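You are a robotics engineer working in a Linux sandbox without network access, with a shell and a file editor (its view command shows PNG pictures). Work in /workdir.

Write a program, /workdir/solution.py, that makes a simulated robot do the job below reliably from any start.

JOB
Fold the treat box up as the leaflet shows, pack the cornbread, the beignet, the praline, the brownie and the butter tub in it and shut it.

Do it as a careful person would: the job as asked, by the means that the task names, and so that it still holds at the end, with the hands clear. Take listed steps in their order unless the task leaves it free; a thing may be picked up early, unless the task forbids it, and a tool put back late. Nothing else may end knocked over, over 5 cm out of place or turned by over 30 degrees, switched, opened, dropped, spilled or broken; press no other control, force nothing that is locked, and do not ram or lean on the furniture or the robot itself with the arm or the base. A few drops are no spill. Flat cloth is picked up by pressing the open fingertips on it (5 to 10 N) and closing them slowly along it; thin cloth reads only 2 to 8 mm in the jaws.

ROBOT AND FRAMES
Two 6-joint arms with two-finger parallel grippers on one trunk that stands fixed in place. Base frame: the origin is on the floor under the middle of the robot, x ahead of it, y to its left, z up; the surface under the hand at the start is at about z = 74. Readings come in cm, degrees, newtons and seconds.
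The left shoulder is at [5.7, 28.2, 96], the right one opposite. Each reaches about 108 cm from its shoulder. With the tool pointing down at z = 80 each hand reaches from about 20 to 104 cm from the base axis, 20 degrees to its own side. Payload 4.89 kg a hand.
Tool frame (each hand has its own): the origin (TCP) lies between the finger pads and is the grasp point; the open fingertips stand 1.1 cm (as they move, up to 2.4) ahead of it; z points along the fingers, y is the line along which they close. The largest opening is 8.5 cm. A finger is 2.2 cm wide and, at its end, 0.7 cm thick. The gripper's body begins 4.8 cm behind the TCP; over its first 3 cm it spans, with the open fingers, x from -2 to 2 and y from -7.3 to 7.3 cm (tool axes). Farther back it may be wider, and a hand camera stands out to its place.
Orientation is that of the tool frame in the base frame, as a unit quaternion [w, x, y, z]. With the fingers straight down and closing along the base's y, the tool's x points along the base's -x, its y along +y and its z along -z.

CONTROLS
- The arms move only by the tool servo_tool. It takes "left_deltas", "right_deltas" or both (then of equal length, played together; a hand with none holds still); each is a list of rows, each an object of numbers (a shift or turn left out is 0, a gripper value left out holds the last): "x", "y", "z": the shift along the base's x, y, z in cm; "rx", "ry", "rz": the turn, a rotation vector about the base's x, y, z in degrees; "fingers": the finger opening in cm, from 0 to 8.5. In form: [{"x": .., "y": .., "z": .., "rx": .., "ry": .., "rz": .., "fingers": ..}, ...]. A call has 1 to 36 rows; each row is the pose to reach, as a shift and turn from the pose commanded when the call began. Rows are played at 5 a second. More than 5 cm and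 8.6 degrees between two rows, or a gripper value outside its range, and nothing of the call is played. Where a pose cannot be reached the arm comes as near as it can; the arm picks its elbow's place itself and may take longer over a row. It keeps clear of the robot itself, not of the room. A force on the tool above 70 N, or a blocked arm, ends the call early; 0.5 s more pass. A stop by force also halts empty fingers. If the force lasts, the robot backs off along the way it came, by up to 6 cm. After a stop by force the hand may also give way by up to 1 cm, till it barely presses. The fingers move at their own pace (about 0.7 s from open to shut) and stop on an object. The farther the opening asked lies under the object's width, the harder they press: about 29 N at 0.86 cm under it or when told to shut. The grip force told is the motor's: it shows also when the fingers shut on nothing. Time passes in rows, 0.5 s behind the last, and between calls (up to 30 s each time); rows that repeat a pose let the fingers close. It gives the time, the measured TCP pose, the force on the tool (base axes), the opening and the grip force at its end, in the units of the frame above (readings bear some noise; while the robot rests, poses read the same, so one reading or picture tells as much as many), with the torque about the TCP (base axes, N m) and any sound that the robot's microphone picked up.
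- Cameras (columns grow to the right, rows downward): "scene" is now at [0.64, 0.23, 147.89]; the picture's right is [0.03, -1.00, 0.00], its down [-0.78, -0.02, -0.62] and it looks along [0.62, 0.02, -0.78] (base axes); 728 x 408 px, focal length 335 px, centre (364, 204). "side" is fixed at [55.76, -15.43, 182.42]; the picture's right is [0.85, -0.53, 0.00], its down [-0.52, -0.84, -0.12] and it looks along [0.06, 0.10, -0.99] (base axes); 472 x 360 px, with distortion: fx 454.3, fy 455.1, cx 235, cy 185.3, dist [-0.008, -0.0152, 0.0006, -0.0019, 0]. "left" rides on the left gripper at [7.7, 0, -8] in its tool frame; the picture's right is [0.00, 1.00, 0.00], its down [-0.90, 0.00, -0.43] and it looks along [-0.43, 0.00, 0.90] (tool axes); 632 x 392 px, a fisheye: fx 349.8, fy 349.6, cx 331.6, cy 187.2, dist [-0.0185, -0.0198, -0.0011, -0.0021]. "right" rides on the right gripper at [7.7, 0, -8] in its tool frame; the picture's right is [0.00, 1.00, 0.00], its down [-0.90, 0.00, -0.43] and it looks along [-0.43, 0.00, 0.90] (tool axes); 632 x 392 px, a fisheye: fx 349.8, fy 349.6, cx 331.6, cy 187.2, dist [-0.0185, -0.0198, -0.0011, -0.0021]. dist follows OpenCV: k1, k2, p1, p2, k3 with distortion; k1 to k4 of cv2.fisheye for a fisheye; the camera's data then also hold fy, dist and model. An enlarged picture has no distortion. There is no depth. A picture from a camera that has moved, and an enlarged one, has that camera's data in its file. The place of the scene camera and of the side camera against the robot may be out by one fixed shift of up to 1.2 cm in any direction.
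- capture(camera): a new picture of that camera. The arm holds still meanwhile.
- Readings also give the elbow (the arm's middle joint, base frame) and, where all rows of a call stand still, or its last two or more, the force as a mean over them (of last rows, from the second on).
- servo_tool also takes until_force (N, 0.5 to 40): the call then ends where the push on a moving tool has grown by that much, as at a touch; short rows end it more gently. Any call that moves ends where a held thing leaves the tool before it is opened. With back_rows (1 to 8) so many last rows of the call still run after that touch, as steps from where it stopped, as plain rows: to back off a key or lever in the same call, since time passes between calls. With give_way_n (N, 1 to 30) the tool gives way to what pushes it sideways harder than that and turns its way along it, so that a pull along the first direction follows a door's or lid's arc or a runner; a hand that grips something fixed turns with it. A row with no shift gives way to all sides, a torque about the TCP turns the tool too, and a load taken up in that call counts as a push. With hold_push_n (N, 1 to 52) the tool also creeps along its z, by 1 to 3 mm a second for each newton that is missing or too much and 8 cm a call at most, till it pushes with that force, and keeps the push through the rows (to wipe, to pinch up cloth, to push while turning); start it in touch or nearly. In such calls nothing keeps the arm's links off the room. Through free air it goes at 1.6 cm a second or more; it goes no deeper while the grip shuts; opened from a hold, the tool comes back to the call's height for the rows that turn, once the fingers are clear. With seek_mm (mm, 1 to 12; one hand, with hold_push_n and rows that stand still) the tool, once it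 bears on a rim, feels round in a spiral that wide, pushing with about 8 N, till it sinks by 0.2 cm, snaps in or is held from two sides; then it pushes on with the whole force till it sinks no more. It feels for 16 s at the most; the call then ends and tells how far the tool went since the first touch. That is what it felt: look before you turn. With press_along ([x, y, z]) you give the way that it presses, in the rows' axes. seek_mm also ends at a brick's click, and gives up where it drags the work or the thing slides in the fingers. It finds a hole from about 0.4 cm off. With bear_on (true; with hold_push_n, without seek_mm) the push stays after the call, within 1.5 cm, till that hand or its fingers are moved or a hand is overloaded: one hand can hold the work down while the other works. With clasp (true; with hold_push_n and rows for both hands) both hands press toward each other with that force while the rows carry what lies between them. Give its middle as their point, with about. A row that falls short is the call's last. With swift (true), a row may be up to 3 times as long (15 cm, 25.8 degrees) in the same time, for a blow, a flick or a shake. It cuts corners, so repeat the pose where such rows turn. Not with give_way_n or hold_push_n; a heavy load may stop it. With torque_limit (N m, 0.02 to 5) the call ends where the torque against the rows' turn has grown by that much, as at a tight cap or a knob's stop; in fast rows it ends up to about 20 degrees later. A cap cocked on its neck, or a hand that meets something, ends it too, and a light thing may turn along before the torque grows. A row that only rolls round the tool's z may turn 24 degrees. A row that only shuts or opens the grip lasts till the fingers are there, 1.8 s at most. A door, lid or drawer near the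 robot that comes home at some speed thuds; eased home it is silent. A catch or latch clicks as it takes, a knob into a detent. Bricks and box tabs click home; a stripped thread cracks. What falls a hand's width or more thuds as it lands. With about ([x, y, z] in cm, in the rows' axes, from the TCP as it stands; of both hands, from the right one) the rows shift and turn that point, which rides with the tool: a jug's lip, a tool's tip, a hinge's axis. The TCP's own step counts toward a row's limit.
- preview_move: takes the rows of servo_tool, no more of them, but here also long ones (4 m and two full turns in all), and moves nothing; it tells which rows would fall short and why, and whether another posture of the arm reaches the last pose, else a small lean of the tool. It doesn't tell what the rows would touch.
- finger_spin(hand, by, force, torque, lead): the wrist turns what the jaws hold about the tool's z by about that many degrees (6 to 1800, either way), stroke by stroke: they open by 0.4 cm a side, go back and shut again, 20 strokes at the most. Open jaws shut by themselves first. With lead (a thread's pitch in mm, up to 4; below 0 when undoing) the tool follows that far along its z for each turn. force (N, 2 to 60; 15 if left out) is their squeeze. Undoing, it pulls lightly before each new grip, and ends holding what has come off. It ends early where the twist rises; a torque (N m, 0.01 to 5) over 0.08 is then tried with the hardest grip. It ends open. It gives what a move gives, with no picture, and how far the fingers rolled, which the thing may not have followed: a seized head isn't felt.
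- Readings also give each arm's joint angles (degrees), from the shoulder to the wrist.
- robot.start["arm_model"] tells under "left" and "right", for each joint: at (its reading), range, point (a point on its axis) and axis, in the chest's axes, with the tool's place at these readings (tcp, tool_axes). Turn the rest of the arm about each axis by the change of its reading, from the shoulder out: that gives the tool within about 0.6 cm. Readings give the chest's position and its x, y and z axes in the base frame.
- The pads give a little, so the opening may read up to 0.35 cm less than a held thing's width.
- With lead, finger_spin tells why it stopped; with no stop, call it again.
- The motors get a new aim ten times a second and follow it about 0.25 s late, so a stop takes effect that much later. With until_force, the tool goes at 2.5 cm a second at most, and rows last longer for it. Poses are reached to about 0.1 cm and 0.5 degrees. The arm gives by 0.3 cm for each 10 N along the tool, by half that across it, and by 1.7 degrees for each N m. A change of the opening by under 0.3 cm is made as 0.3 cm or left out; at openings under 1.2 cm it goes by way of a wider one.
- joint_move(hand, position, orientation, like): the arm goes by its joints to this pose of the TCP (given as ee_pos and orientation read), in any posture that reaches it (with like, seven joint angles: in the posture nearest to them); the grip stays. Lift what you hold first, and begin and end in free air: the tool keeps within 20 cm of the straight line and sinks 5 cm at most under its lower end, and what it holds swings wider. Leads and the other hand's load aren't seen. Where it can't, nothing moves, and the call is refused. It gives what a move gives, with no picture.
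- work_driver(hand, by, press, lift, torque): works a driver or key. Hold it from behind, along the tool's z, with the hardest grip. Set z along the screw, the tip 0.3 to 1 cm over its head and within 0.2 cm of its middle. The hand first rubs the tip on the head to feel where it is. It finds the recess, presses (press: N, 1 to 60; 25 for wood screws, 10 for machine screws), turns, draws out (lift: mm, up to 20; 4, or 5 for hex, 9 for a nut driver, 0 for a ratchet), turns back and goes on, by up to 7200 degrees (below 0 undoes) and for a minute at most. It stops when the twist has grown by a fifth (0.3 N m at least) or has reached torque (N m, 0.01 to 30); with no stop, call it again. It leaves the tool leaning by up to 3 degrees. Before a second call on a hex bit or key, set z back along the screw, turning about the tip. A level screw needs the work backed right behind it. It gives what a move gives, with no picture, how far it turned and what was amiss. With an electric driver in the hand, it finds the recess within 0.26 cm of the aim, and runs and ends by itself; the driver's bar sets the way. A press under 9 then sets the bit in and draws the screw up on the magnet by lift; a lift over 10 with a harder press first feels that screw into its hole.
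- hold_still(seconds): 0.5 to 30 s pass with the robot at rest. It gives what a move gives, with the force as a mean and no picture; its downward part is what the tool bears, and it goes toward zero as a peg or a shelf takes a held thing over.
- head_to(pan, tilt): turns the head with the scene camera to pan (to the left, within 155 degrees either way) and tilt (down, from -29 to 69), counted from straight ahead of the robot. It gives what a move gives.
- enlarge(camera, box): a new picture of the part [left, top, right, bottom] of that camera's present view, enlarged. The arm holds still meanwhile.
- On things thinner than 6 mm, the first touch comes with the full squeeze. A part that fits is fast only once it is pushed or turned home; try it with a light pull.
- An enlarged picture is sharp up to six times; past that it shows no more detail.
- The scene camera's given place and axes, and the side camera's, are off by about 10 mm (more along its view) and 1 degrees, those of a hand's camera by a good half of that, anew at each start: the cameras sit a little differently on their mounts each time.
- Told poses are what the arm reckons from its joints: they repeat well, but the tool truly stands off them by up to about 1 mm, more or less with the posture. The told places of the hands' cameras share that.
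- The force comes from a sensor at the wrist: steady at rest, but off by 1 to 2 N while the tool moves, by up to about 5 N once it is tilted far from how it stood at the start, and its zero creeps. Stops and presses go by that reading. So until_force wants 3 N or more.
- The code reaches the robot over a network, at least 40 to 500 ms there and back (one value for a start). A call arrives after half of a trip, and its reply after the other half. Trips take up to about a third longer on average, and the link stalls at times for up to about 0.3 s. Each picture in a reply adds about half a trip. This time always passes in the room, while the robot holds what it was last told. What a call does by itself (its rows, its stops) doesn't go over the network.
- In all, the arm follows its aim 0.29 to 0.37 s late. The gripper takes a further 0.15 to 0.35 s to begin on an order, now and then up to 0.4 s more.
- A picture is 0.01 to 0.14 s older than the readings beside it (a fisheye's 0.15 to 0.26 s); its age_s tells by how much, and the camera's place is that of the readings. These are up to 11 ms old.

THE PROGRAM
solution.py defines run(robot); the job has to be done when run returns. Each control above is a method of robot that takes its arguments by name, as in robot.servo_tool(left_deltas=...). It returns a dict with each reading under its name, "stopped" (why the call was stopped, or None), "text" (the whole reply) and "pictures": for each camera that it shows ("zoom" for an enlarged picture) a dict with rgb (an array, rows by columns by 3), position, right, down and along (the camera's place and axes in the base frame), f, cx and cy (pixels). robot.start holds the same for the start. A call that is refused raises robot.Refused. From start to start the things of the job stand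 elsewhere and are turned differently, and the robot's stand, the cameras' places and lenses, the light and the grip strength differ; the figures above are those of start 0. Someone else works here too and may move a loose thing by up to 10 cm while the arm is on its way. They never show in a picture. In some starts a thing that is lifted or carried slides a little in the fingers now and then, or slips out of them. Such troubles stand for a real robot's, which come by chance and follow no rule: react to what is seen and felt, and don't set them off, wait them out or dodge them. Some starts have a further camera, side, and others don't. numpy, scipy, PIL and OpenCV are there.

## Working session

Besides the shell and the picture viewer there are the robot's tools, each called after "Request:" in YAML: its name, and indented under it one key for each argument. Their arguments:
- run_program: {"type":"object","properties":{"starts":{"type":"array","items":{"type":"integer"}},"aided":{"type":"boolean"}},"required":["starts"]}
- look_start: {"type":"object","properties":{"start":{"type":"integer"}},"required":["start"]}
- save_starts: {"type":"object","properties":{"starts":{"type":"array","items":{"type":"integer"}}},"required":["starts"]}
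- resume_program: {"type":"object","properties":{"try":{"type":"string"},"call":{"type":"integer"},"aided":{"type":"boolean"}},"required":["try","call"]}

Start 0 reads:
t: 0.0
left_ee_pos: [48.8, 27.63, 107.03]
left_orientation: [0.0, 0.0, 1.0, 0.0]
left_wrist_force: [0.0, 0.0, 0.0]
left_wrist_torque: [0.0, 0.0, 0.0]
left_grip_width: 8.53
left_finger_force: 0.1
left_joint angles: [1.3, -7.4, 0.0, 107.6, 100.2, 90.0, 1.3]
left_elbow: [0.5, 41.41, 138.09]
right_ee_pos: [57.42, -17.15, 104.68]
right_orientation: [0.0, 0.0, 1.0, 0.0]
right_wrist_force: [0.0, 0.0, 0.0]
right_wrist_torque: [0.0, 0.0, 0.0]
right_grip_width: 8.53
right_finger_force: 0.1
right_joint angles: [12.2, 9.9, 0.0, 93.3, 103.2, 90.0, 12.3]
right_elbow: [12.98, -39.81, 137.9]
chest position: [0.0, 0.0, 95.99]
chest axes: [[1.0, 0.0, 0.0], [0.0, 1.0, 0.0], [0.0, 0.0, 1.0]]
head pan, tilt: [1.4, 51.5]
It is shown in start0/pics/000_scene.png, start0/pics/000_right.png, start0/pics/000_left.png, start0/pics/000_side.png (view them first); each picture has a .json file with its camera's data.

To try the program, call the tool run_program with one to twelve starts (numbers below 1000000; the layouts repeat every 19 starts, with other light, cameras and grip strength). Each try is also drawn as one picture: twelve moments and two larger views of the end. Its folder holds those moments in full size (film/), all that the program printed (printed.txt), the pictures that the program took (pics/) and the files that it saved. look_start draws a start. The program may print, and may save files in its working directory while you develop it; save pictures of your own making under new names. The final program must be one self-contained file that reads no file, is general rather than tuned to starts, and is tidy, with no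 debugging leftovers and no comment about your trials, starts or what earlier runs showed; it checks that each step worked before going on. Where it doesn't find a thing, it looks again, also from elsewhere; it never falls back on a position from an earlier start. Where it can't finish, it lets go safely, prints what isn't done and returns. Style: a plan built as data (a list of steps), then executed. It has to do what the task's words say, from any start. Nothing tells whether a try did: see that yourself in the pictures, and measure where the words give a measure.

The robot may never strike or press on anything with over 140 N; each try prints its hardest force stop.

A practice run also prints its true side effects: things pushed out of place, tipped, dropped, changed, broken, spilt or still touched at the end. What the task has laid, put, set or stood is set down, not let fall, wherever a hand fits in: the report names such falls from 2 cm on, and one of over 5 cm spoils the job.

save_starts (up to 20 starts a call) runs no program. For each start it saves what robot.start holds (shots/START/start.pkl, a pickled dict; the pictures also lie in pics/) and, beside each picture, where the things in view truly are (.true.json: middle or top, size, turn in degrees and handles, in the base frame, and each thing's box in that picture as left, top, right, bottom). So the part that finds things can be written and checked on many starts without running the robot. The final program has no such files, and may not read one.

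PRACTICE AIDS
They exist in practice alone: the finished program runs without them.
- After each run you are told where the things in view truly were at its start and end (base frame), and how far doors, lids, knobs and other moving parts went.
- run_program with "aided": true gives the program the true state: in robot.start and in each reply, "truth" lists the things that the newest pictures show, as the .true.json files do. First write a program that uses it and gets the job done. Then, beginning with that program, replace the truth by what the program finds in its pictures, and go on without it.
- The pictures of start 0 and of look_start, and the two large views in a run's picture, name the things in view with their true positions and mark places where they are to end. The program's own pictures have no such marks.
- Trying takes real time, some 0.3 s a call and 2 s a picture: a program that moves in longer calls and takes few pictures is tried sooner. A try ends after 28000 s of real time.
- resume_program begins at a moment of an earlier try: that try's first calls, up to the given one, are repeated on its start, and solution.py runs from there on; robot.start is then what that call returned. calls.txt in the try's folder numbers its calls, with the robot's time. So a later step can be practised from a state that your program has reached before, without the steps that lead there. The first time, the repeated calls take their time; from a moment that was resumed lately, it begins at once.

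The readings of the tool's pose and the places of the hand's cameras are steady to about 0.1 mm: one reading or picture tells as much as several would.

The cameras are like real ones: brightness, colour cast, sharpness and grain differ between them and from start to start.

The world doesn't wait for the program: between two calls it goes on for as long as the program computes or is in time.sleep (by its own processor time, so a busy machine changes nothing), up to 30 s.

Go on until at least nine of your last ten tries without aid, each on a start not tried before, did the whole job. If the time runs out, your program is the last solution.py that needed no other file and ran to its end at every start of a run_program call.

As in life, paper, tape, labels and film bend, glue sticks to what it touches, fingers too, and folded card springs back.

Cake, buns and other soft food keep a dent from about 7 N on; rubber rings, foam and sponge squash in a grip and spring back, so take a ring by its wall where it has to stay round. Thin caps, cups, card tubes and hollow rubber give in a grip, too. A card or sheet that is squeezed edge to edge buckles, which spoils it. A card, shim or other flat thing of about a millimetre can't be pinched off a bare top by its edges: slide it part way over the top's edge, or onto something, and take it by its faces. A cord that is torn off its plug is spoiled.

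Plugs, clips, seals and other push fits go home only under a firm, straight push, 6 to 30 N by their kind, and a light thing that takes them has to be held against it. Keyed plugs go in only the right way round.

```bash
cd /workdir; ls -laR . | head -60; nproc; free -g; python3 -V; pip list 2>/dev/null
```

```text
.:
total 16
drwxr-xr-x  4 agent agent 4096 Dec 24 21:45 .
drwxr-xr-x 22 root  root  4096 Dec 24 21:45 ..
drwxr-xr-x  2 agent agent 4096 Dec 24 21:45 pics
drwxr-xr-x  3 agent agent 4096 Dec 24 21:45 start0

./pics:
total 8
drwxr-xr-x 2 agent agent 4096 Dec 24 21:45 .
drwxr-xr-x 4 agent agent 4096 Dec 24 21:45 ..

./start0:
total 12
drwxr-xr-x 3 agent agent 4096 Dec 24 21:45 .
drwxr-xr-x 4 agent agent 4096 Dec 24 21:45 ..
drwxr-xr-x 2 agent agent 4096 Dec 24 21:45 pics

./start0/pics:
total 1488
drwxr-xr-x 2 agent agent   4096 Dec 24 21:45 .
drwxr-xr-x 3 agent agent   4096 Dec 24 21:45 ..
-rw-r--r-- 1 agent agent    272 Jan  1  1970 000_left.json
-rw-r--r-- 1 agent agent 384179 Jan  1  1970 000_left.png
-rw-r--r-- 1 agent agent    275 Jan  1  1970 000_right.json
-rw-r--r-- 1 agent agent 361613 Jan  1  1970 000_right.png
-rw-r--r-- 1 agent agent    194 Jan  1  1970 000_scene.json
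-rw-r--r-- 1 agent agent 498546 Jan  1  1970 000_scene.png
-rw-r--r-- 1 agent agent    276 Jan  1  1970 000_side.json
-rw-r--r-- 1 agent agent 247279 Jan  1  1970 000_side.png
2
               total        used        free      shared  buff/cache   available
Mem:               3           0           3           0           0           3
Swap:              0           0           0
Python 3.13.15
```

View /workdir/start0/pics/000_scene.png

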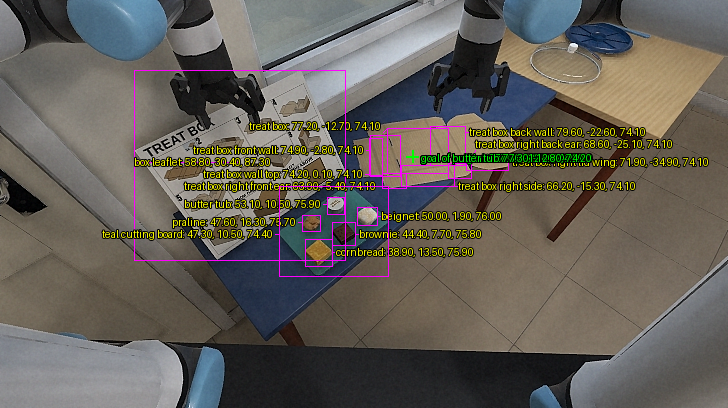

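View /workdir/start0/pics/000_right.png

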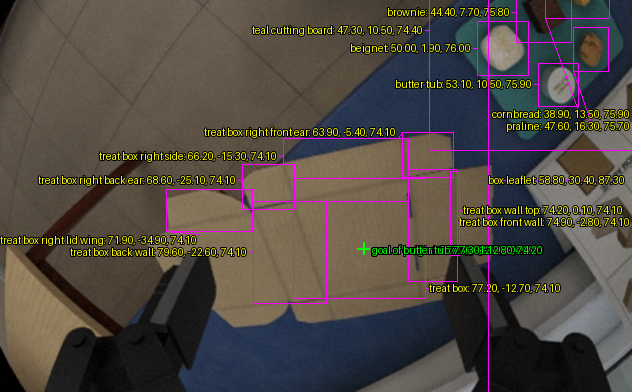

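View /workdir/start0/pics/000_left.png

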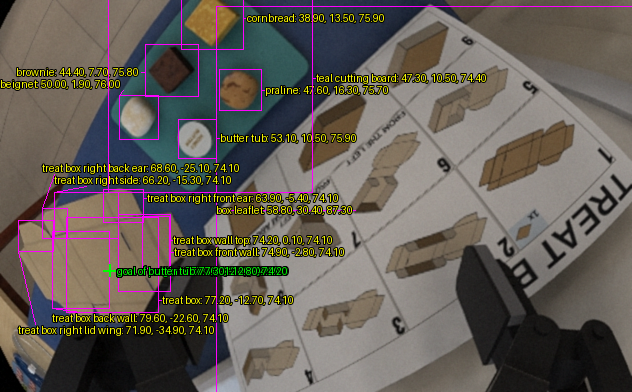

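View /workdir/start0/pics/000_side.png

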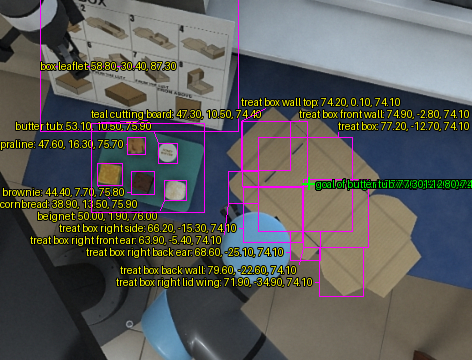

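Request:
save_starts:
  starts: [0,1,2,3,4,5,6,7,8,9,10,11,12,13,14,15,16,17,18]

```text
shots/0: start.pkl, pics/000_scene.true.json, pics/000_right.true.json, pics/000_left.true.json, pics/000_side.true.json
shots/1: start.pkl, pics/000_scene.true.json, pics/000_right.true.json, pics/000_left.true.json, pics/000_side.true.json
shots/2: start.pkl, pics/000_scene.true.json, pics/000_right.true.json, pics/000_left.true.json, pics/000_side.true.json
shots/3: start.pkl, pics/000_scene.true.json, pics/000_right.true.json, pics/000_left.true.json, pics/000_side.true.json
shots/4: start.pkl, pics/000_scene.true.json, pics/000_right.true.json, pics/000_left.true.json, pics/000_side.true.json
shots/5: start.pkl, pics/000_scene.true.json, pics/000_right.true.json, pics/000_left.true.json, pics/000_side.true.json
shots/6: start.pkl, pics/000_scene.true.json, pics/000_right.true.json, pics/000_left.true.json, pics/000_side.true.json
shots/7: start.pkl, pics/000_scene.true.json, pics/000_right.true.json, pics/000_left.true.json, pics/000_side.true.json
shots/8: start.pkl, pics/000_scene.true.json, pics/000_right.true.json, pics/000_left.true.json, pics/000_side.true.json
shots/9: start.pkl, pics/000_scene.true.json, pics/000_right.true.json, pics/000_left.true.json, pics/000_side.true.json
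shots/10: start.pkl, pics/000_scene.true.json, pics/000_right.true.json, pics/000_left.true.json, pics/000_side.true.json
shots/11: start.pkl, pics/000_scene.true.json, pics/000_right.true.json, pics/000_left.true.json, pics/000_side.true.json
shots/12: start.pkl, pics/000_scene.true.json, pics/000_right.true.json, pics/000_left.true.json, pics/000_side.true.json
shots/13: start.pkl, pics/000_scene.true.json, pics/000_right.true.json, pics/000_left.true.json, pics/000_side.true.json
shots/14: start.pkl, pics/000_scene.true.json, pics/000_right.true.json, pics/000_left.true.json, pics/000_side.true.json
shots/15: start.pkl, pics/000_scene.true.json, pics/000_right.true.json, pics/000_left.true.json, pics/000_side.true.json
shots/16: start.pkl, pics/000_scene.true.json, pics/000_right.true.json, pics/000_left.true.json, pics/000_side.true.json
shots/17: start.pkl, pics/000_scene.true.json, pics/000_right.true.json, pics/000_left.true.json, pics/000_side.true.json
shots/18: start.pkl, pics/000_scene.true.json, pics/000_right.true.json, pics/000_left.true.json, pics/000_side.true.json
```

```bash
cd /workdir; cat start0/pics/*.json; python3 -c "
import numpy, scipy, cv2, PIL
print(numpy.__version__, scipy.__version__, cv2.__version__, PIL.__version__)
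try:
    import matplotlib; print('mpl')
except Exception as e: print(e)
"; which gcc g++
```

```text
{"position": [41.17, 27.58, 115.03], "right": [-0.0012, 1.0, -0.0008], "down": [0.9024, 0.0015, 0.431], "along": [0.431, -0.0002, -0.9024], "f": 349.8, "cx": 331.6, "cy": 187.2, "fy": 349.6, "dist": [-0.0185, -0.0198, -0.0011, -0.0021], "model": "fisheye", "age_s": 0.222}{"position": [49.82, -17.27, 112.68], "right": [-0.0002, 1.0, -0.0008], "down": [0.9024, 0.0005, 0.4308], "along": [0.4308, -0.0007, -0.9024], "f": 349.8, "cx": 331.6, "cy": 187.2, "fy": 349.6, "dist": [-0.0185, -0.0198, -0.0011, -0.0021], "model": "fisheye", "age_s": 0.192}{"position": [0.64, 0.23, 147.89], "right": [0.0252, -0.9997, 0.0], "down": [-0.7825, -0.0197, -0.6224], "along": [0.6222, 0.0157, -0.7827], "f": 335.3, "cx": 364.0, "cy": 204.0, "age_s": 0.042}{"position": [55.76, -15.43, 182.42], "right": [0.8504, -0.5261, 0.0], "down": [-0.5222, -0.8441, -0.1219], "along": [0.0641, 0.1036, -0.9925], "f": 454.3, "cx": 235.0, "cy": 185.3, "fy": 455.1, "dist": [-0.008, -0.0152, 0.0006, -0.0019, 0], "model": "radial", "age_s": 0.017}2.3.5 1.16.1 4.12.0 12.3.0
No module named 'matplotlib'which: no gcc in (/usr/local/sbin:/usr/local/bin:/usr/sbin:/usr/bin:/sbin:/bin)
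which: no g++ in (/usr/local/sbin:/usr/local/bin:/usr/sbin:/usr/bin:/sbin:/bin)
```

```bash
cd /workdir; cat shots/0/pics/000_scene.true.json; echo; cat shots/0/pics/000_side.true.json | head -c 6000; python3 -c "
import pickle
s=pickle.load(open('shots/0/start.pkl','rb'))
for k,v in s.items():
    if k=='pictures':
        for c,p in v.items(): print(c,{a:(b if a!='rgb' else b.shape) for a,b in p.items()})
    else: print(k,v)
"; ls shots/0/pics
```

```text
{"time_s": 0.0, "things": [{"name": "treat box", "centre": [77.2, -12.7, 74.1], "size": [17.2, 14.9, 0.2], "yaw": -167.0, "tilt": 0, "foot_top_z": [74.0, 74.2], "box": [387, 128, 448, 173]}, {"name": "cornbread", "centre": [38.9, 13.5, 75.9], "size": [4.6, 4.6, 2.3], "yaw": -42.0, "tilt": 0, "foot_top_z": [74.8, 77.1], "box": [305, 239, 332, 266]}, {"name": "treat box inside", "top": [77.3, -12.8, 74.2], "size": [14.6, 11.6], "yaw": -167.0}, {"name": "beignet", "centre": [50.0, 1.9, 76.0], "size": [4.7, 4.5, 2.4], "yaw": -43.0, "tilt": 0, "foot_top_z": [74.8, 77.2], "box": [357, 207, 377, 225]}, {"name": "praline", "centre": [47.6, 16.3, 75.7], "size": [4.3, 4.1, 1.8], "yaw": -26.0, "tilt": 0, "foot_top_z": [74.8, 76.6], "box": [302, 215, 320, 231]}, {"name": "brownie", "centre": [44.4, 7.7, 75.8], "size": [4.2, 4.2, 2.1], "yaw": -52.0, "tilt": 0, "foot_top_z": [74.8, 76.9], "box": [332, 222, 355, 245]}, {"name": "butter tub", "centre": [53.1, 10.5, 75.9], "size": [4.5, 4.5, 2.3], "yaw": -46.0, "tilt": 0, "foot_top_z": [74.8, 77.1], "box": [327, 197, 344, 214]}, {"name": "box leaflet", "centre": [58.8, 30.4, 87.3], "size": [42.0, 19.3, 26.5], "yaw": -45.0, "tilt": 0, "foot_top_z": [74.0, 100.5], "box": [134, 70, 345, 260]}, {"name": "treat box right side", "centre": [66.2, -15.3, 74.1], "moves": "turns", "axis": [-0.23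, 0.97, 0.0], "pivot": [68.9, -14.7, 74.1], "now": -0.0, "shut_open": [90.0, 0.0], "box": [401, 165, 454, 186]}, {"name": "treat box right front ear", "centre": [63.9, -5.4, 74.1], "handles": [[63.8, -3.1, 74.1]], "moves": "turns", "axis": [0.97, 0.23, 0.0], "pivot": [64.5, -8.3, 74.1], "now": -0.0, "shut_open": [90.0, 0.0], "box": [382, 173, 406, 188]}, {"name": "treat box right back ear", "centre": [68.6, -25.1, 74.1], "handles": [[69.5, -27.2, 74.1]], "moves": "turns", "axis": [-0.97, -0.23, 0.0], "pivot": [67.9, -22.3, 74.1], "now": 0.0, "shut_open": [90.0, 0.0], "box": [448, 163, 471, 178]}, {"name": "teal cutting board", "centre": [47.3, 10.5, 74.4], "size": [24.0, 17.0, 0.8], "yaw": -46.0, "tilt": 0, "foot_top_z": [74.0, 74.8], "box": [279, 186, 388, 276]}, {"name": "treat box front wall", "centre": [74.9, -2.8, 74.1], "moves": "turns", "axis": [0.97, 0.23, 0.0], "pivot": [75.5, -5.4, 74.1], "now": -0.0, "shut_open": [90.0, 0.0], "box": [370, 135, 400, 176]}, {"name": "treat box back wall", "centre": [79.6, -22.6, 74.1], "moves": "turns", "axis": [-0.97, -0.23, 0.0], "pivot": [79.0, -20.0, 74.1], "now": -0.0, "shut_open": [90.0, 0.0], "box": [430, 126, 465, 165]}, {"name": "treat box right lid wing", "centre": [71.9, -34.9, 74.1], "handles": [[70.4, -36.6, 74.1]], "moves": "turns", "axis": [-0.23, 0.97, 0.0], "pivot": [73.8, -34.1, 74.1], "now": 0.0, "shut_open": [90.0, 0.0], "box": [466, 155, 508, 170]}, {"name": "treat box wall top", "centre": [74.2, 0.1, 74.1], "moves": "turns", "axis": [0.97, 0.23, 0.0], "pivot": [74.3, -0.2, 74.1], "now": -0.0, "shut_open": [90.0, 0.0], "box": [369, 138, 382, 175]}]}
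{"time_s": 0.0, "things": [{"name": "treat box", "centre": [77.2, -12.7, 74.1], "size": [17.2, 14.9, 0.2], "yaw": -167.0, "tilt": 0, "foot_top_z": [74.0, 74.2], "box": [258, 137, 352, 231]}, {"name": "cornbread", "centre": [38.9, 13.5, 75.9], "size": [4.6, 4.6, 2.3], "yaw": -42.0, "tilt": 0, "foot_top_z": [74.8, 77.1], "box": [97, 163, 122, 185]}, {"name": "treat box inside", "top": [77.3, -12.8, 74.2], "size": [14.6, 11.6], "yaw": -167.0}, {"name": "beignet", "centre": [50.0, 1.9, 76.0], "size": [4.7, 4.5, 2.4], "yaw": -43.0, "tilt": 0, "foot_top_z": [74.8, 77.2], "box": [164, 180, 186, 200]}, {"name": "praline", "centre": [47.6, 16.3, 75.7], "size": [4.3, 4.1, 1.8], "yaw": -26.0, "tilt": 0, "foot_top_z": [74.8, 76.6], "box": [127, 137, 145, 154]}, {"name": "brownie", "centre": [44.4, 7.7, 75.8], "size": [4.2, 4.2, 2.1], "yaw": -52.0, "tilt": 0, "foot_top_z": [74.8, 76.9], "box": [131, 171, 154, 194]}, {"name": "butter tub", "centre": [53.1, 10.5, 75.9], "size": [4.5, 4.5, 2.3], "yaw": -46.0, "tilt": 0, "foot_top_z": [74.8, 77.1], "box": [158, 143, 177, 163]}, {"name": "box leaflet", "centre": [58.8, 30.4, 87.3], "size": [42.0, 19.3, 26.5], "yaw": -45.0, "tilt": 0, "foot_top_z": [74.0, 100.5], "box": [40, -3, 238, 131]}, {"name": "treat box right side", "centre": [66.2, -15.3, 74.1], "moves": "turns", "axis": [-0.23, 0.97, 0.0], "pivot": [68.9, -14.7, 74.1], "now": -0.0, "shut_open": [90.0, 0.0], "box": [243, 187, 302, 242]}, {"name": "treat box right front ear", "centre": [63.9, -5.4, 74.1], "handles": [[63.8, -3.1, 74.1]], "moves": "turns", "axis": [0.97, 0.23, 0.0], "pivot": [64.5, -8.3, 74.1], "now": -0.0, "shut_open": [90.0, 0.0], "box": [228, 171, 258, 203]}, {"name": "treat box right back ear", "centre": [68.6, -25.1, 74.1], "handles": [[69.5, -27.2, 74.1]], "moves":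 "turns", "axis": [-0.97, -0.23, 0.0], "pivot": [67.9, -22.3, 74.1], "now": 0.0, "shut_open": [90.0, 0.0], "box": [290, 231, 320, 260]}, {"name": "teal cutting board", "centre": [47.3, 10.5, 74.4], "size": [24.0, 17.0, 0.8], "yaw": -46.0, "tilt": 0, "foot_top_z": [74.0, 74.8], "box": [91, 123, 204, 212]}, {"name": "treat box front wall", "centre": [74.9, -2.8, 74.1], "moves": "turns", "axis": [0.97, 0.23, 0.0], "pivot": [75.5, -5.4, 74.1], "now": -0.0, "shut_open": [90.0, 0.0], "box": [242, 121, 307, 186]}, {"name": "treat box back wall", "centre": [79.6, -22.6, 74.1], "moves": "turns", "axis": [-0.97, -0.23, 0.0], "pivot": [79.0, -20.0, 74.1], "now": -0.0, "shut_open": [90.0, 0.0], "box": [303, 179, 368, 247]}, {"name": "treat box right lid wing", "centre": [71.9, -34.9, 74.1], "handles": [[70.4, -36.6, 74.1]], "moves": "turns", "axis": [-0.23, 0.97, 0.0], "pivot": [73.8, -34.1, 74.1], "now": 0.0, "shut_open": [90.0, 0.0], "box": [319, 247, 363, 296]}, {"name": "treat box wall top", "centre": [74.2, 0.1, 74.1], "moves": "turns", "axis": [0.97, 0.23, 0.0], "pivot": [74.3, -0.2, 74.1], "now": -0.0, "shut_open": [90.0, 0.0], "box": [241, 121, 290, 170]}]}stopped None
text t: 0.0
left_ee_pos: [48.8, 27.63, 107.03]
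left_orientation: [0.0, 0.0, 1.0, 0.0]
left_wrist_force: [0.0, 0.0, 0.0]
left_wrist_torque: [0.0, 0.0, 0.0]
left_grip_width: 8.53
left_finger_force: 0.1
left_joint angles: [1.3, -7.4, 0.0, 107.6, 100.2, 90.0, 1.3]
left_elbow: [0.5, 41.41, 138.09]
right_ee_pos: [57.42, -17.15, 104.68]
right_orientation: [0.0, 0.0, 1.0, 0.0]
right_wrist_force: [0.0, 0.0, 0.0]
right_wrist_torque: [0.0, 0.0, 0.0]
right_grip_width: 8.53
right_finger_force: 0.1
right_joint angles: [12.2, 9.9, 0.0, 93.3, 103.2, 90.0, 12.3]
right_elbow: [12.98, -39.81, 137.9]
chest position: [0.0, 0.0, 95.99]
chest axes: [[1.0, 0.0, 0.0], [0.0, 1.0, 0.0], [0.0, 0.0, 1.0]]
head pan, tilt: [1.4, 51.5]
t 0.0
left_ee_pos [48.8, 27.63, 107.03]
left_orientation [0.0, 0.0, 1.0, 0.0]
left_wrist_force [0.0, 0.0, 0.0]
left_wrist_torque [0.0, 0.0, 0.0]
left_grip_width 8.53
left_finger_force 0.1
left_joint angles [1.3, -7.4, 0.0, 107.6, 100.2, 90.0, 1.3]
left_elbow [0.5, 41.41, 138.09]
right_ee_pos [57.42, -17.15, 104.68]
right_orientation [0.0, 0.0, 1.0, 0.0]
right_wrist_force [0.0, 0.0, 0.0]
right_wrist_torque [0.0, 0.0, 0.0]
right_grip_width 8.53
right_finger_force 0.1
right_joint angles [12.2, 9.9, 0.0, 93.3, 103.2, 90.0, 12.3]
right_elbow [12.98, -39.81, 137.9]
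chest position [0.0, 0.0, 95.99]
chest axes [[1.0, 0.0, 0.0], [0.0, 1.0, 0.0], [0.0, 0.0, 1.0]]
head pan, tilt [1.4, 51.5]
scene {'position': array([  0.64,   0.23, 147.89]), 'right': array([ 0.0252, -0.9997,  0.    ]), 'down': array([-0.7825, -0.0197, -0.6224]), 'along': array([ 0.6222,  0.0157, -0.7827]), 'f': 335.3, 'cx': 364.0, 'cy': 204.0, 'age_s': 0.042, 'rgb': (408, 728, 3)}
right {'position': array([ 49.82, -17.27, 112.68]), 'right': array([-2.e-04,  1.e+00, -8.e-04]), 'down': array([9.024e-01, 5.000e-04, 4.308e-01]), 'along': array([ 4.308e-01, -7.000e-04, -9.024e-01]), 'f': 349.8, 'cx': 331.6, 'cy': 187.2, 'fy': 349.6, 'dist': array([-0.0185, -0.0198, -0.0011, -0.0021]), 'model': 'fisheye', 'age_s': 0.192, 'rgb': (392, 632, 3)}
left {'position': array([ 41.17,  27.58, 115.03]), 'right': array([-1.2e-03,  1.0e+00, -8.0e-04]), 'down': array([0.9024, 0.0015, 0.431 ]), 'along': array([ 4.310e-01, -2.000e-04, -9.024e-01]), 'f': 349.8, 'cx': 331.6, 'cy': 187.2, 'fy': 349.6, 'dist': array([-0.0185, -0.0198, -0.0011, -0.0021]), 'model': 'fisheye', 'age_s': 0.222, 'rgb': (392, 632, 3)}
side {'position': array([ 55.76, -15.43, 182.42]), 'right': array([ 0.8504, -0.5261,  0.    ]), 'down': array([-0.5222, -0.8441, -0.1219]), 'along': array([ 0.0641,  0.1036, -0.9925]), 'f': 454.3, 'cx': 235.0, 'cy': 185.3, 'fy': 455.1, 'dist': array([-0.008 , -0.0152,  0.0006, -0.0019,  0.    ]), 'model': 'radial', 'age_s': 0.017, 'rgb': (360, 472, 3)}
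arm_model {'left': {'at': [1.3, -7.45, 0.0, 107.58, 100.16, 89.99, 1.32], 'range': [[-170.0, 170.0], [-95.0, 112.0], [0.0, 0.0], [2.0, 164.0], [-66.0, 273.0], [-170.0, 170.0], [-175.0, 175.0]], 'point': [[6.0, 42.0, 0.0], [5.69, 28.2, 0.0], [5.69, 28.2, 0.0], [0.48, 41.42, 42.14], [39.06, 40.55, 35.24], [38.77, 27.85, 35.24], [48.77, 27.63, 25.25]], 'axis': [[0.0, 0.0, -1.0], [0.0226, 0.9997, 0.0], [0.0, 0.0, 0.0], [0.0226, 0.9997, 0.0], [-0.0226, -0.9997, 0.0], [0.9997, -0.0226, 0.0004], [-0.0004, 0.0002, 1.0]], 'slides': [False, False, False, False, False, False, False], 'tcp': [48.78, 27.62, 11.04], 'tool_axes': [[-1.0, -0.0004, -0.0004], [-0.0004, 1.0, -0.0002], [0.0004, -0.0002, -1.0]]}, 'right': {'at': [12.22, 9.95, 0.0, 93.29, 103.23, 90.01, 12.26], 'range': [[-170.0, 170.0], [-95.0, 112.0], [0.0, 0.0], [2.0, 164.0], [-66.0, 273.0], [-170.0, 170.0], [-175.0, 175.0]], 'point': [[6.0, -42.0, 0.0], [3.08, -28.51, 0.0], [3.08, -28.51, 0.0], [13.03, -39.76, 41.86], [50.32, -31.68, 32.89], [47.63, -19.27, 32.89], [57.4, -17.15, 22.89]], 'axis': [[0.0, 0.0, 1.0], [-0.2117, 0.9773, 0.0], [0.0, 0.0, 0.0], [-0.2117, 0.9773, 0.0], [0.2117, -0.9773, 0.0], [-0.9773, -0.2117, 0.0], [0.0, -0.0001, -1.0]], 'slides': [False, False, False, False, False, False, False], 'tcp': [57.41, -17.15, 8.68], 'tool_axes': [[-1.0, 0.0006, 0.0], [0.0006, 1.0, -0.0001], [0.0, -0.0001, -1.0]]}}
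000_left.json
000_left.png
000_left.true.json
000_right.json
000_right.png
000_right.true.json
000_scene.json
000_scene.png
000_scene.true.json
000_side.json
000_side.png
000_side.true.json
```

```bash
cd /workdir; cat > solution.py <<'EOF'
import json
from PIL import Image
def run(robot):
    for t in robot.start.get("truth", []): print(json.dumps(t))
    r = robot.enlarge(camera="scene", box=[125, 60, 355, 270])
    print(r["text"]); print({k:(v if k!='rgb' else v.shape) for k,v in r["pictures"]["zoom"].items()})
    r = robot.enlarge(camera="scene", box=[345, 100, 525, 200])
    r = robot.enlarge(camera="left", box=[220, 0, 632, 392])
    r = robot.enlarge(camera="left", box=[220, 200, 420, 392])
    r = robot.enlarge(camera="left", box=[280, 60, 480, 240])
    r = robot.enlarge(camera="left", box=[380, 0, 600, 200])
    r = robot.enlarge(camera="left", box=[360, 150, 580, 330])
    r = robot.enlarge(camera="side", box=[220, 100, 430, 310])
    r = robot.enlarge(camera="side", box=[30, 0, 250, 135])
    r = robot.enlarge(camera="right", box=[150, 110, 510, 350])
EOF
python3 -c "
from PIL import Image
ims=[Image.open(f'shots/{i}/pics/000_scene.png') for i in range(19)]
for k in range(2):
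    W=Image.new('RGB',(728*3,408*4))
    for j,im in enumerate(ims[k*10:k*10+10]): W.paste(im,((j%3)*728,(j//3)*408))
    W.save(f'/tmp/m{k}.png')
"
```

```text
(no output)
```

Request:
run_program:
  starts: [0]
  aided: true

```text
start 0: the program ran to its end; ended at 2 s after 10 calls; force stops 0; side effects: none; picture: runs/002_start0/film.png
truly, at the start (base frame, cm): treat box middle [77.2, -12.7, 74.1], turned -167.0 degrees; cornbread middle [38.9, 13.5, 75.9], turned -42.0 degrees; treat box inside top [77.3, -12.8, 74.2], turned -167.0 degrees; beignet middle [50.0, 1.9, 76.0], turned -43.0 degrees; praline middle [47.6, 16.3, 75.7], turned -26.0 degrees; brownie middle [44.4, 7.7, 75.8], turned -52.0 degrees; butter tub middle [53.1, 10.5, 75.9], turned -46.0 degrees; box leaflet middle [58.8, 30.4, 87.3], turned -45.0 degrees; treat box right side middle [66.2, -15.3, 74.1], turned to -0.0 degrees (shut 90.0, open 0.0); treat box right front ear middle [63.9, -5.4, 74.1], turned to -0.0 degrees (shut 90.0, open 0.0); treat box right back ear middle [68.6, -25.1, 74.1], turned to 0.0 degrees (shut 90.0, open 0.0); teal cutting board middle [47.3, 10.5, 74.4], turned -46.0 degrees; treat box front wall middle [74.9, -2.8, 74.1], turned to -0.0 degrees (shut 90.0, open 0.0); treat box back wall middle [79.6, -22.6, 74.1], turned to -0.0 degrees (shut 90.0, open 0.0); treat box right lid wing middle [71.9, -34.9, 74.1], turned to 0.0 degrees (shut 90.0, open 0.0); treat box wall top middle [74.2, 0.1, 74.1], turned to -0.0 degrees (shut 90.0, open 0.0)
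truly, at the end (base frame, cm): treat box middle [77.2, -12.7, 74.1], turned -167.0 degrees; cornbread middle [38.9, 13.5, 75.9], turned -42.0 degrees; treat box inside top [77.3, -12.8, 74.2], turned -167.0 degrees; beignet middle [50.0, 1.9, 76.0], turned -43.0 degrees; praline middle [47.6, 16.3, 75.7], turned -26.0 degrees; brownie middle [44.4, 7.7, 75.8], turned -52.0 degrees; butter tub middle [53.1, 10.5, 75.9], turned -46.0 degrees; box leaflet middle [58.8, 30.4, 87.3], turned -45.0 degrees; treat box right side middle [66.2, -15.3, 74.1], turned to -0.0 degrees (shut 90.0, open 0.0); treat box right front ear middle [63.9, -5.4, 74.1], turned to -0.0 degrees (shut 90.0, open 0.0); treat box right back ear middle [68.6, -25.1, 74.1], turned to 0.0 degrees (shut 90.0, open 0.0); teal cutting board middle [47.3, 10.5, 74.4], turned -46.0 degrees; treat box front wall middle [74.9, -2.8, 74.1], turned to -0.0 degrees (shut 90.0, open 0.0); treat box back wall middle [79.6, -22.6, 74.1], turned to -0.0 degrees (shut 90.0, open 0.0); treat box right lid wing middle [71.9, -34.9, 74.1], turned to 0.0 degrees (shut 90.0, open 0.0); treat box wall top middle [74.2, 0.1, 74.1], turned to -0.0 degrees (shut 90.0, open 0.0)
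truly, parts that move: treat box right side turns from 90 (shut) to 0 (open) degrees: -0 at the start, -0 to -0 on the way, -0 at the end; treat box right front ear turns from 90 (shut) to 0 (open) degrees: -0 at the start, -0 to -0 on the way, -0 at the end; treat box right back ear turns from 90 (shut) to 0 (open) degrees: 0 at the start, 0 to 0 on the way, 0 at the end; treat box front wall turns from 90 (shut) to 0 (open) degrees: -0 at the start, -0 to -0 on the way, -0 at the end; treat box back wall turns from 90 (shut) to 0 (open) degrees: -0 at the start, -0 to -0 on the way, -0 at the end; treat box right lid wing turns from 90 (shut) to 0 (open) degrees: 0 at the start, 0 to 0 on the way, 0 at the end; treat box wall top turns from 90 (shut) to 0 (open) degrees: -0 at the start, -0 to -0 on the way, -0 at the end
3, -12.8, 74.2], "size": [14.6, 11.6], "yaw": -167.0}
{"name": "beignet", "centre": [50.0, 1.9, 76.0], "size": [4.7, 4.5, 2.4], "yaw": -43.0, "tilt": 0, "foot_top_z": [74.8, 77.2]}
{"name": "praline", "centre": [47.6, 16.3, 75.7], "size": [4.3, 4.1, 1.8], "yaw": -26.0, "tilt": 0, "foot_top_z": [74.8, 76.6]}
{"name": "brownie", "centre": [44.4, 7.7, 75.8], "size": [4.2, 4.2, 2.1], "yaw": -52.0, "tilt": 0, "foot_top_z": [74.8, 76.9]}
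{"name": "butter tub", "centre": [53.1, 10.5, 75.9], "size": [4.5, 4.5, 2.3], "yaw": -46.0, "tilt": 0, "foot_top_z": [74.8, 77.1]}
{"name": "box leaflet", "centre": [58.8, 30.4, 87.3], "size": [42.0, 19.3, 26.5], "yaw": -45.0, "tilt": 0, "foot_top_z": [74.0, 100.5]}
{"name": "treat box right side", "centre": [66.2, -15.3, 74.1], "moves": "turns", "axis": [-0.23, 0.97, 0.0], "pivot": [68.9, -14.7, 74.1], "now": -0.0, "shut_open": [90.0, 0.0]}
{"name": "treat box right front ear", "centre": [63.9, -5.4, 74.1], "handles": [[63.8, -3.1, 74.1]], "moves": "turns", "axis": [0.97, 0.23, 0.0], "pivot": [64.5, -8.3, 74.1], "now": -0.0, "shut_open": [90.0, 0.0]}
{"name": "treat box right back ear", "centre": [68.6, -25.1, 74.1], "handles": [[69.5, -27.2, 74.1]], "moves": "turns", "axis": [-0.97, -0.23, 0.0], "pivot": [67.9, -22.3, 74.1], "now": 0.0, "shut_open": [90.0, 0.0]}
{"name": "teal cutting board", "centre": [47.3, 10.5, 74.4], "size": [24.0, 17.0, 0.8], "yaw": -46.0, "tilt": 0, "foot_top_z": [74.0, 74.8]}
{"name": "treat box front wall", "centre": [74.9, -2.8, 74.1], "moves": "turns", "axis": [0.97, 0.23, 0.0], "pivot": [75.5, -5.4, 74.1], "now": -0.0, "shut_open": [90.0, 0.0]}
{"name": "treat box back wall", "centre": [79.6, -22.6, 74.1], "moves": "turns", "axis": [-0.97, -0.23, 0.0], "pivot": [79.0, -20.0, 74.1], "now": -0.0, "shut_open": [90.0, 0.0]}
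{"name": "treat box right lid wing", "centre": [71.9, -34.9, 74.1], "handles": [[70.4, -36.6, 74.1]], "moves": "turns", "axis": [-0.23, 0.97, 0.0], "pivot": [73.8, -34.1, 74.1], "now": 0.0, "shut_open": [90.0, 0.0]}
{"name": "treat box wall top", "centre": [74.2, 0.1, 74.1], "moves": "turns", "axis": [0.97, 0.23, 0.0], "pivot": [74.3, -0.2, 74.1], "now": -0.0, "shut_open": [90.0, 0.0]}
1.94 times; it has an f, cx and cy of its own
{'position': array([  0.64,   0.23, 147.89]), 'right': array([ 0.0252, -0.9997,  0.    ]), 'down': array([-0.7825, -0.0197, -0.6224]), 'along': array([ 0.6222,  0.0157, -0.7827]), 'f': 651.4, 'cx': 604.9, 'cy': 279.8, 'age_s': 0.032, 'rgb': (408, 728, 3)}
```

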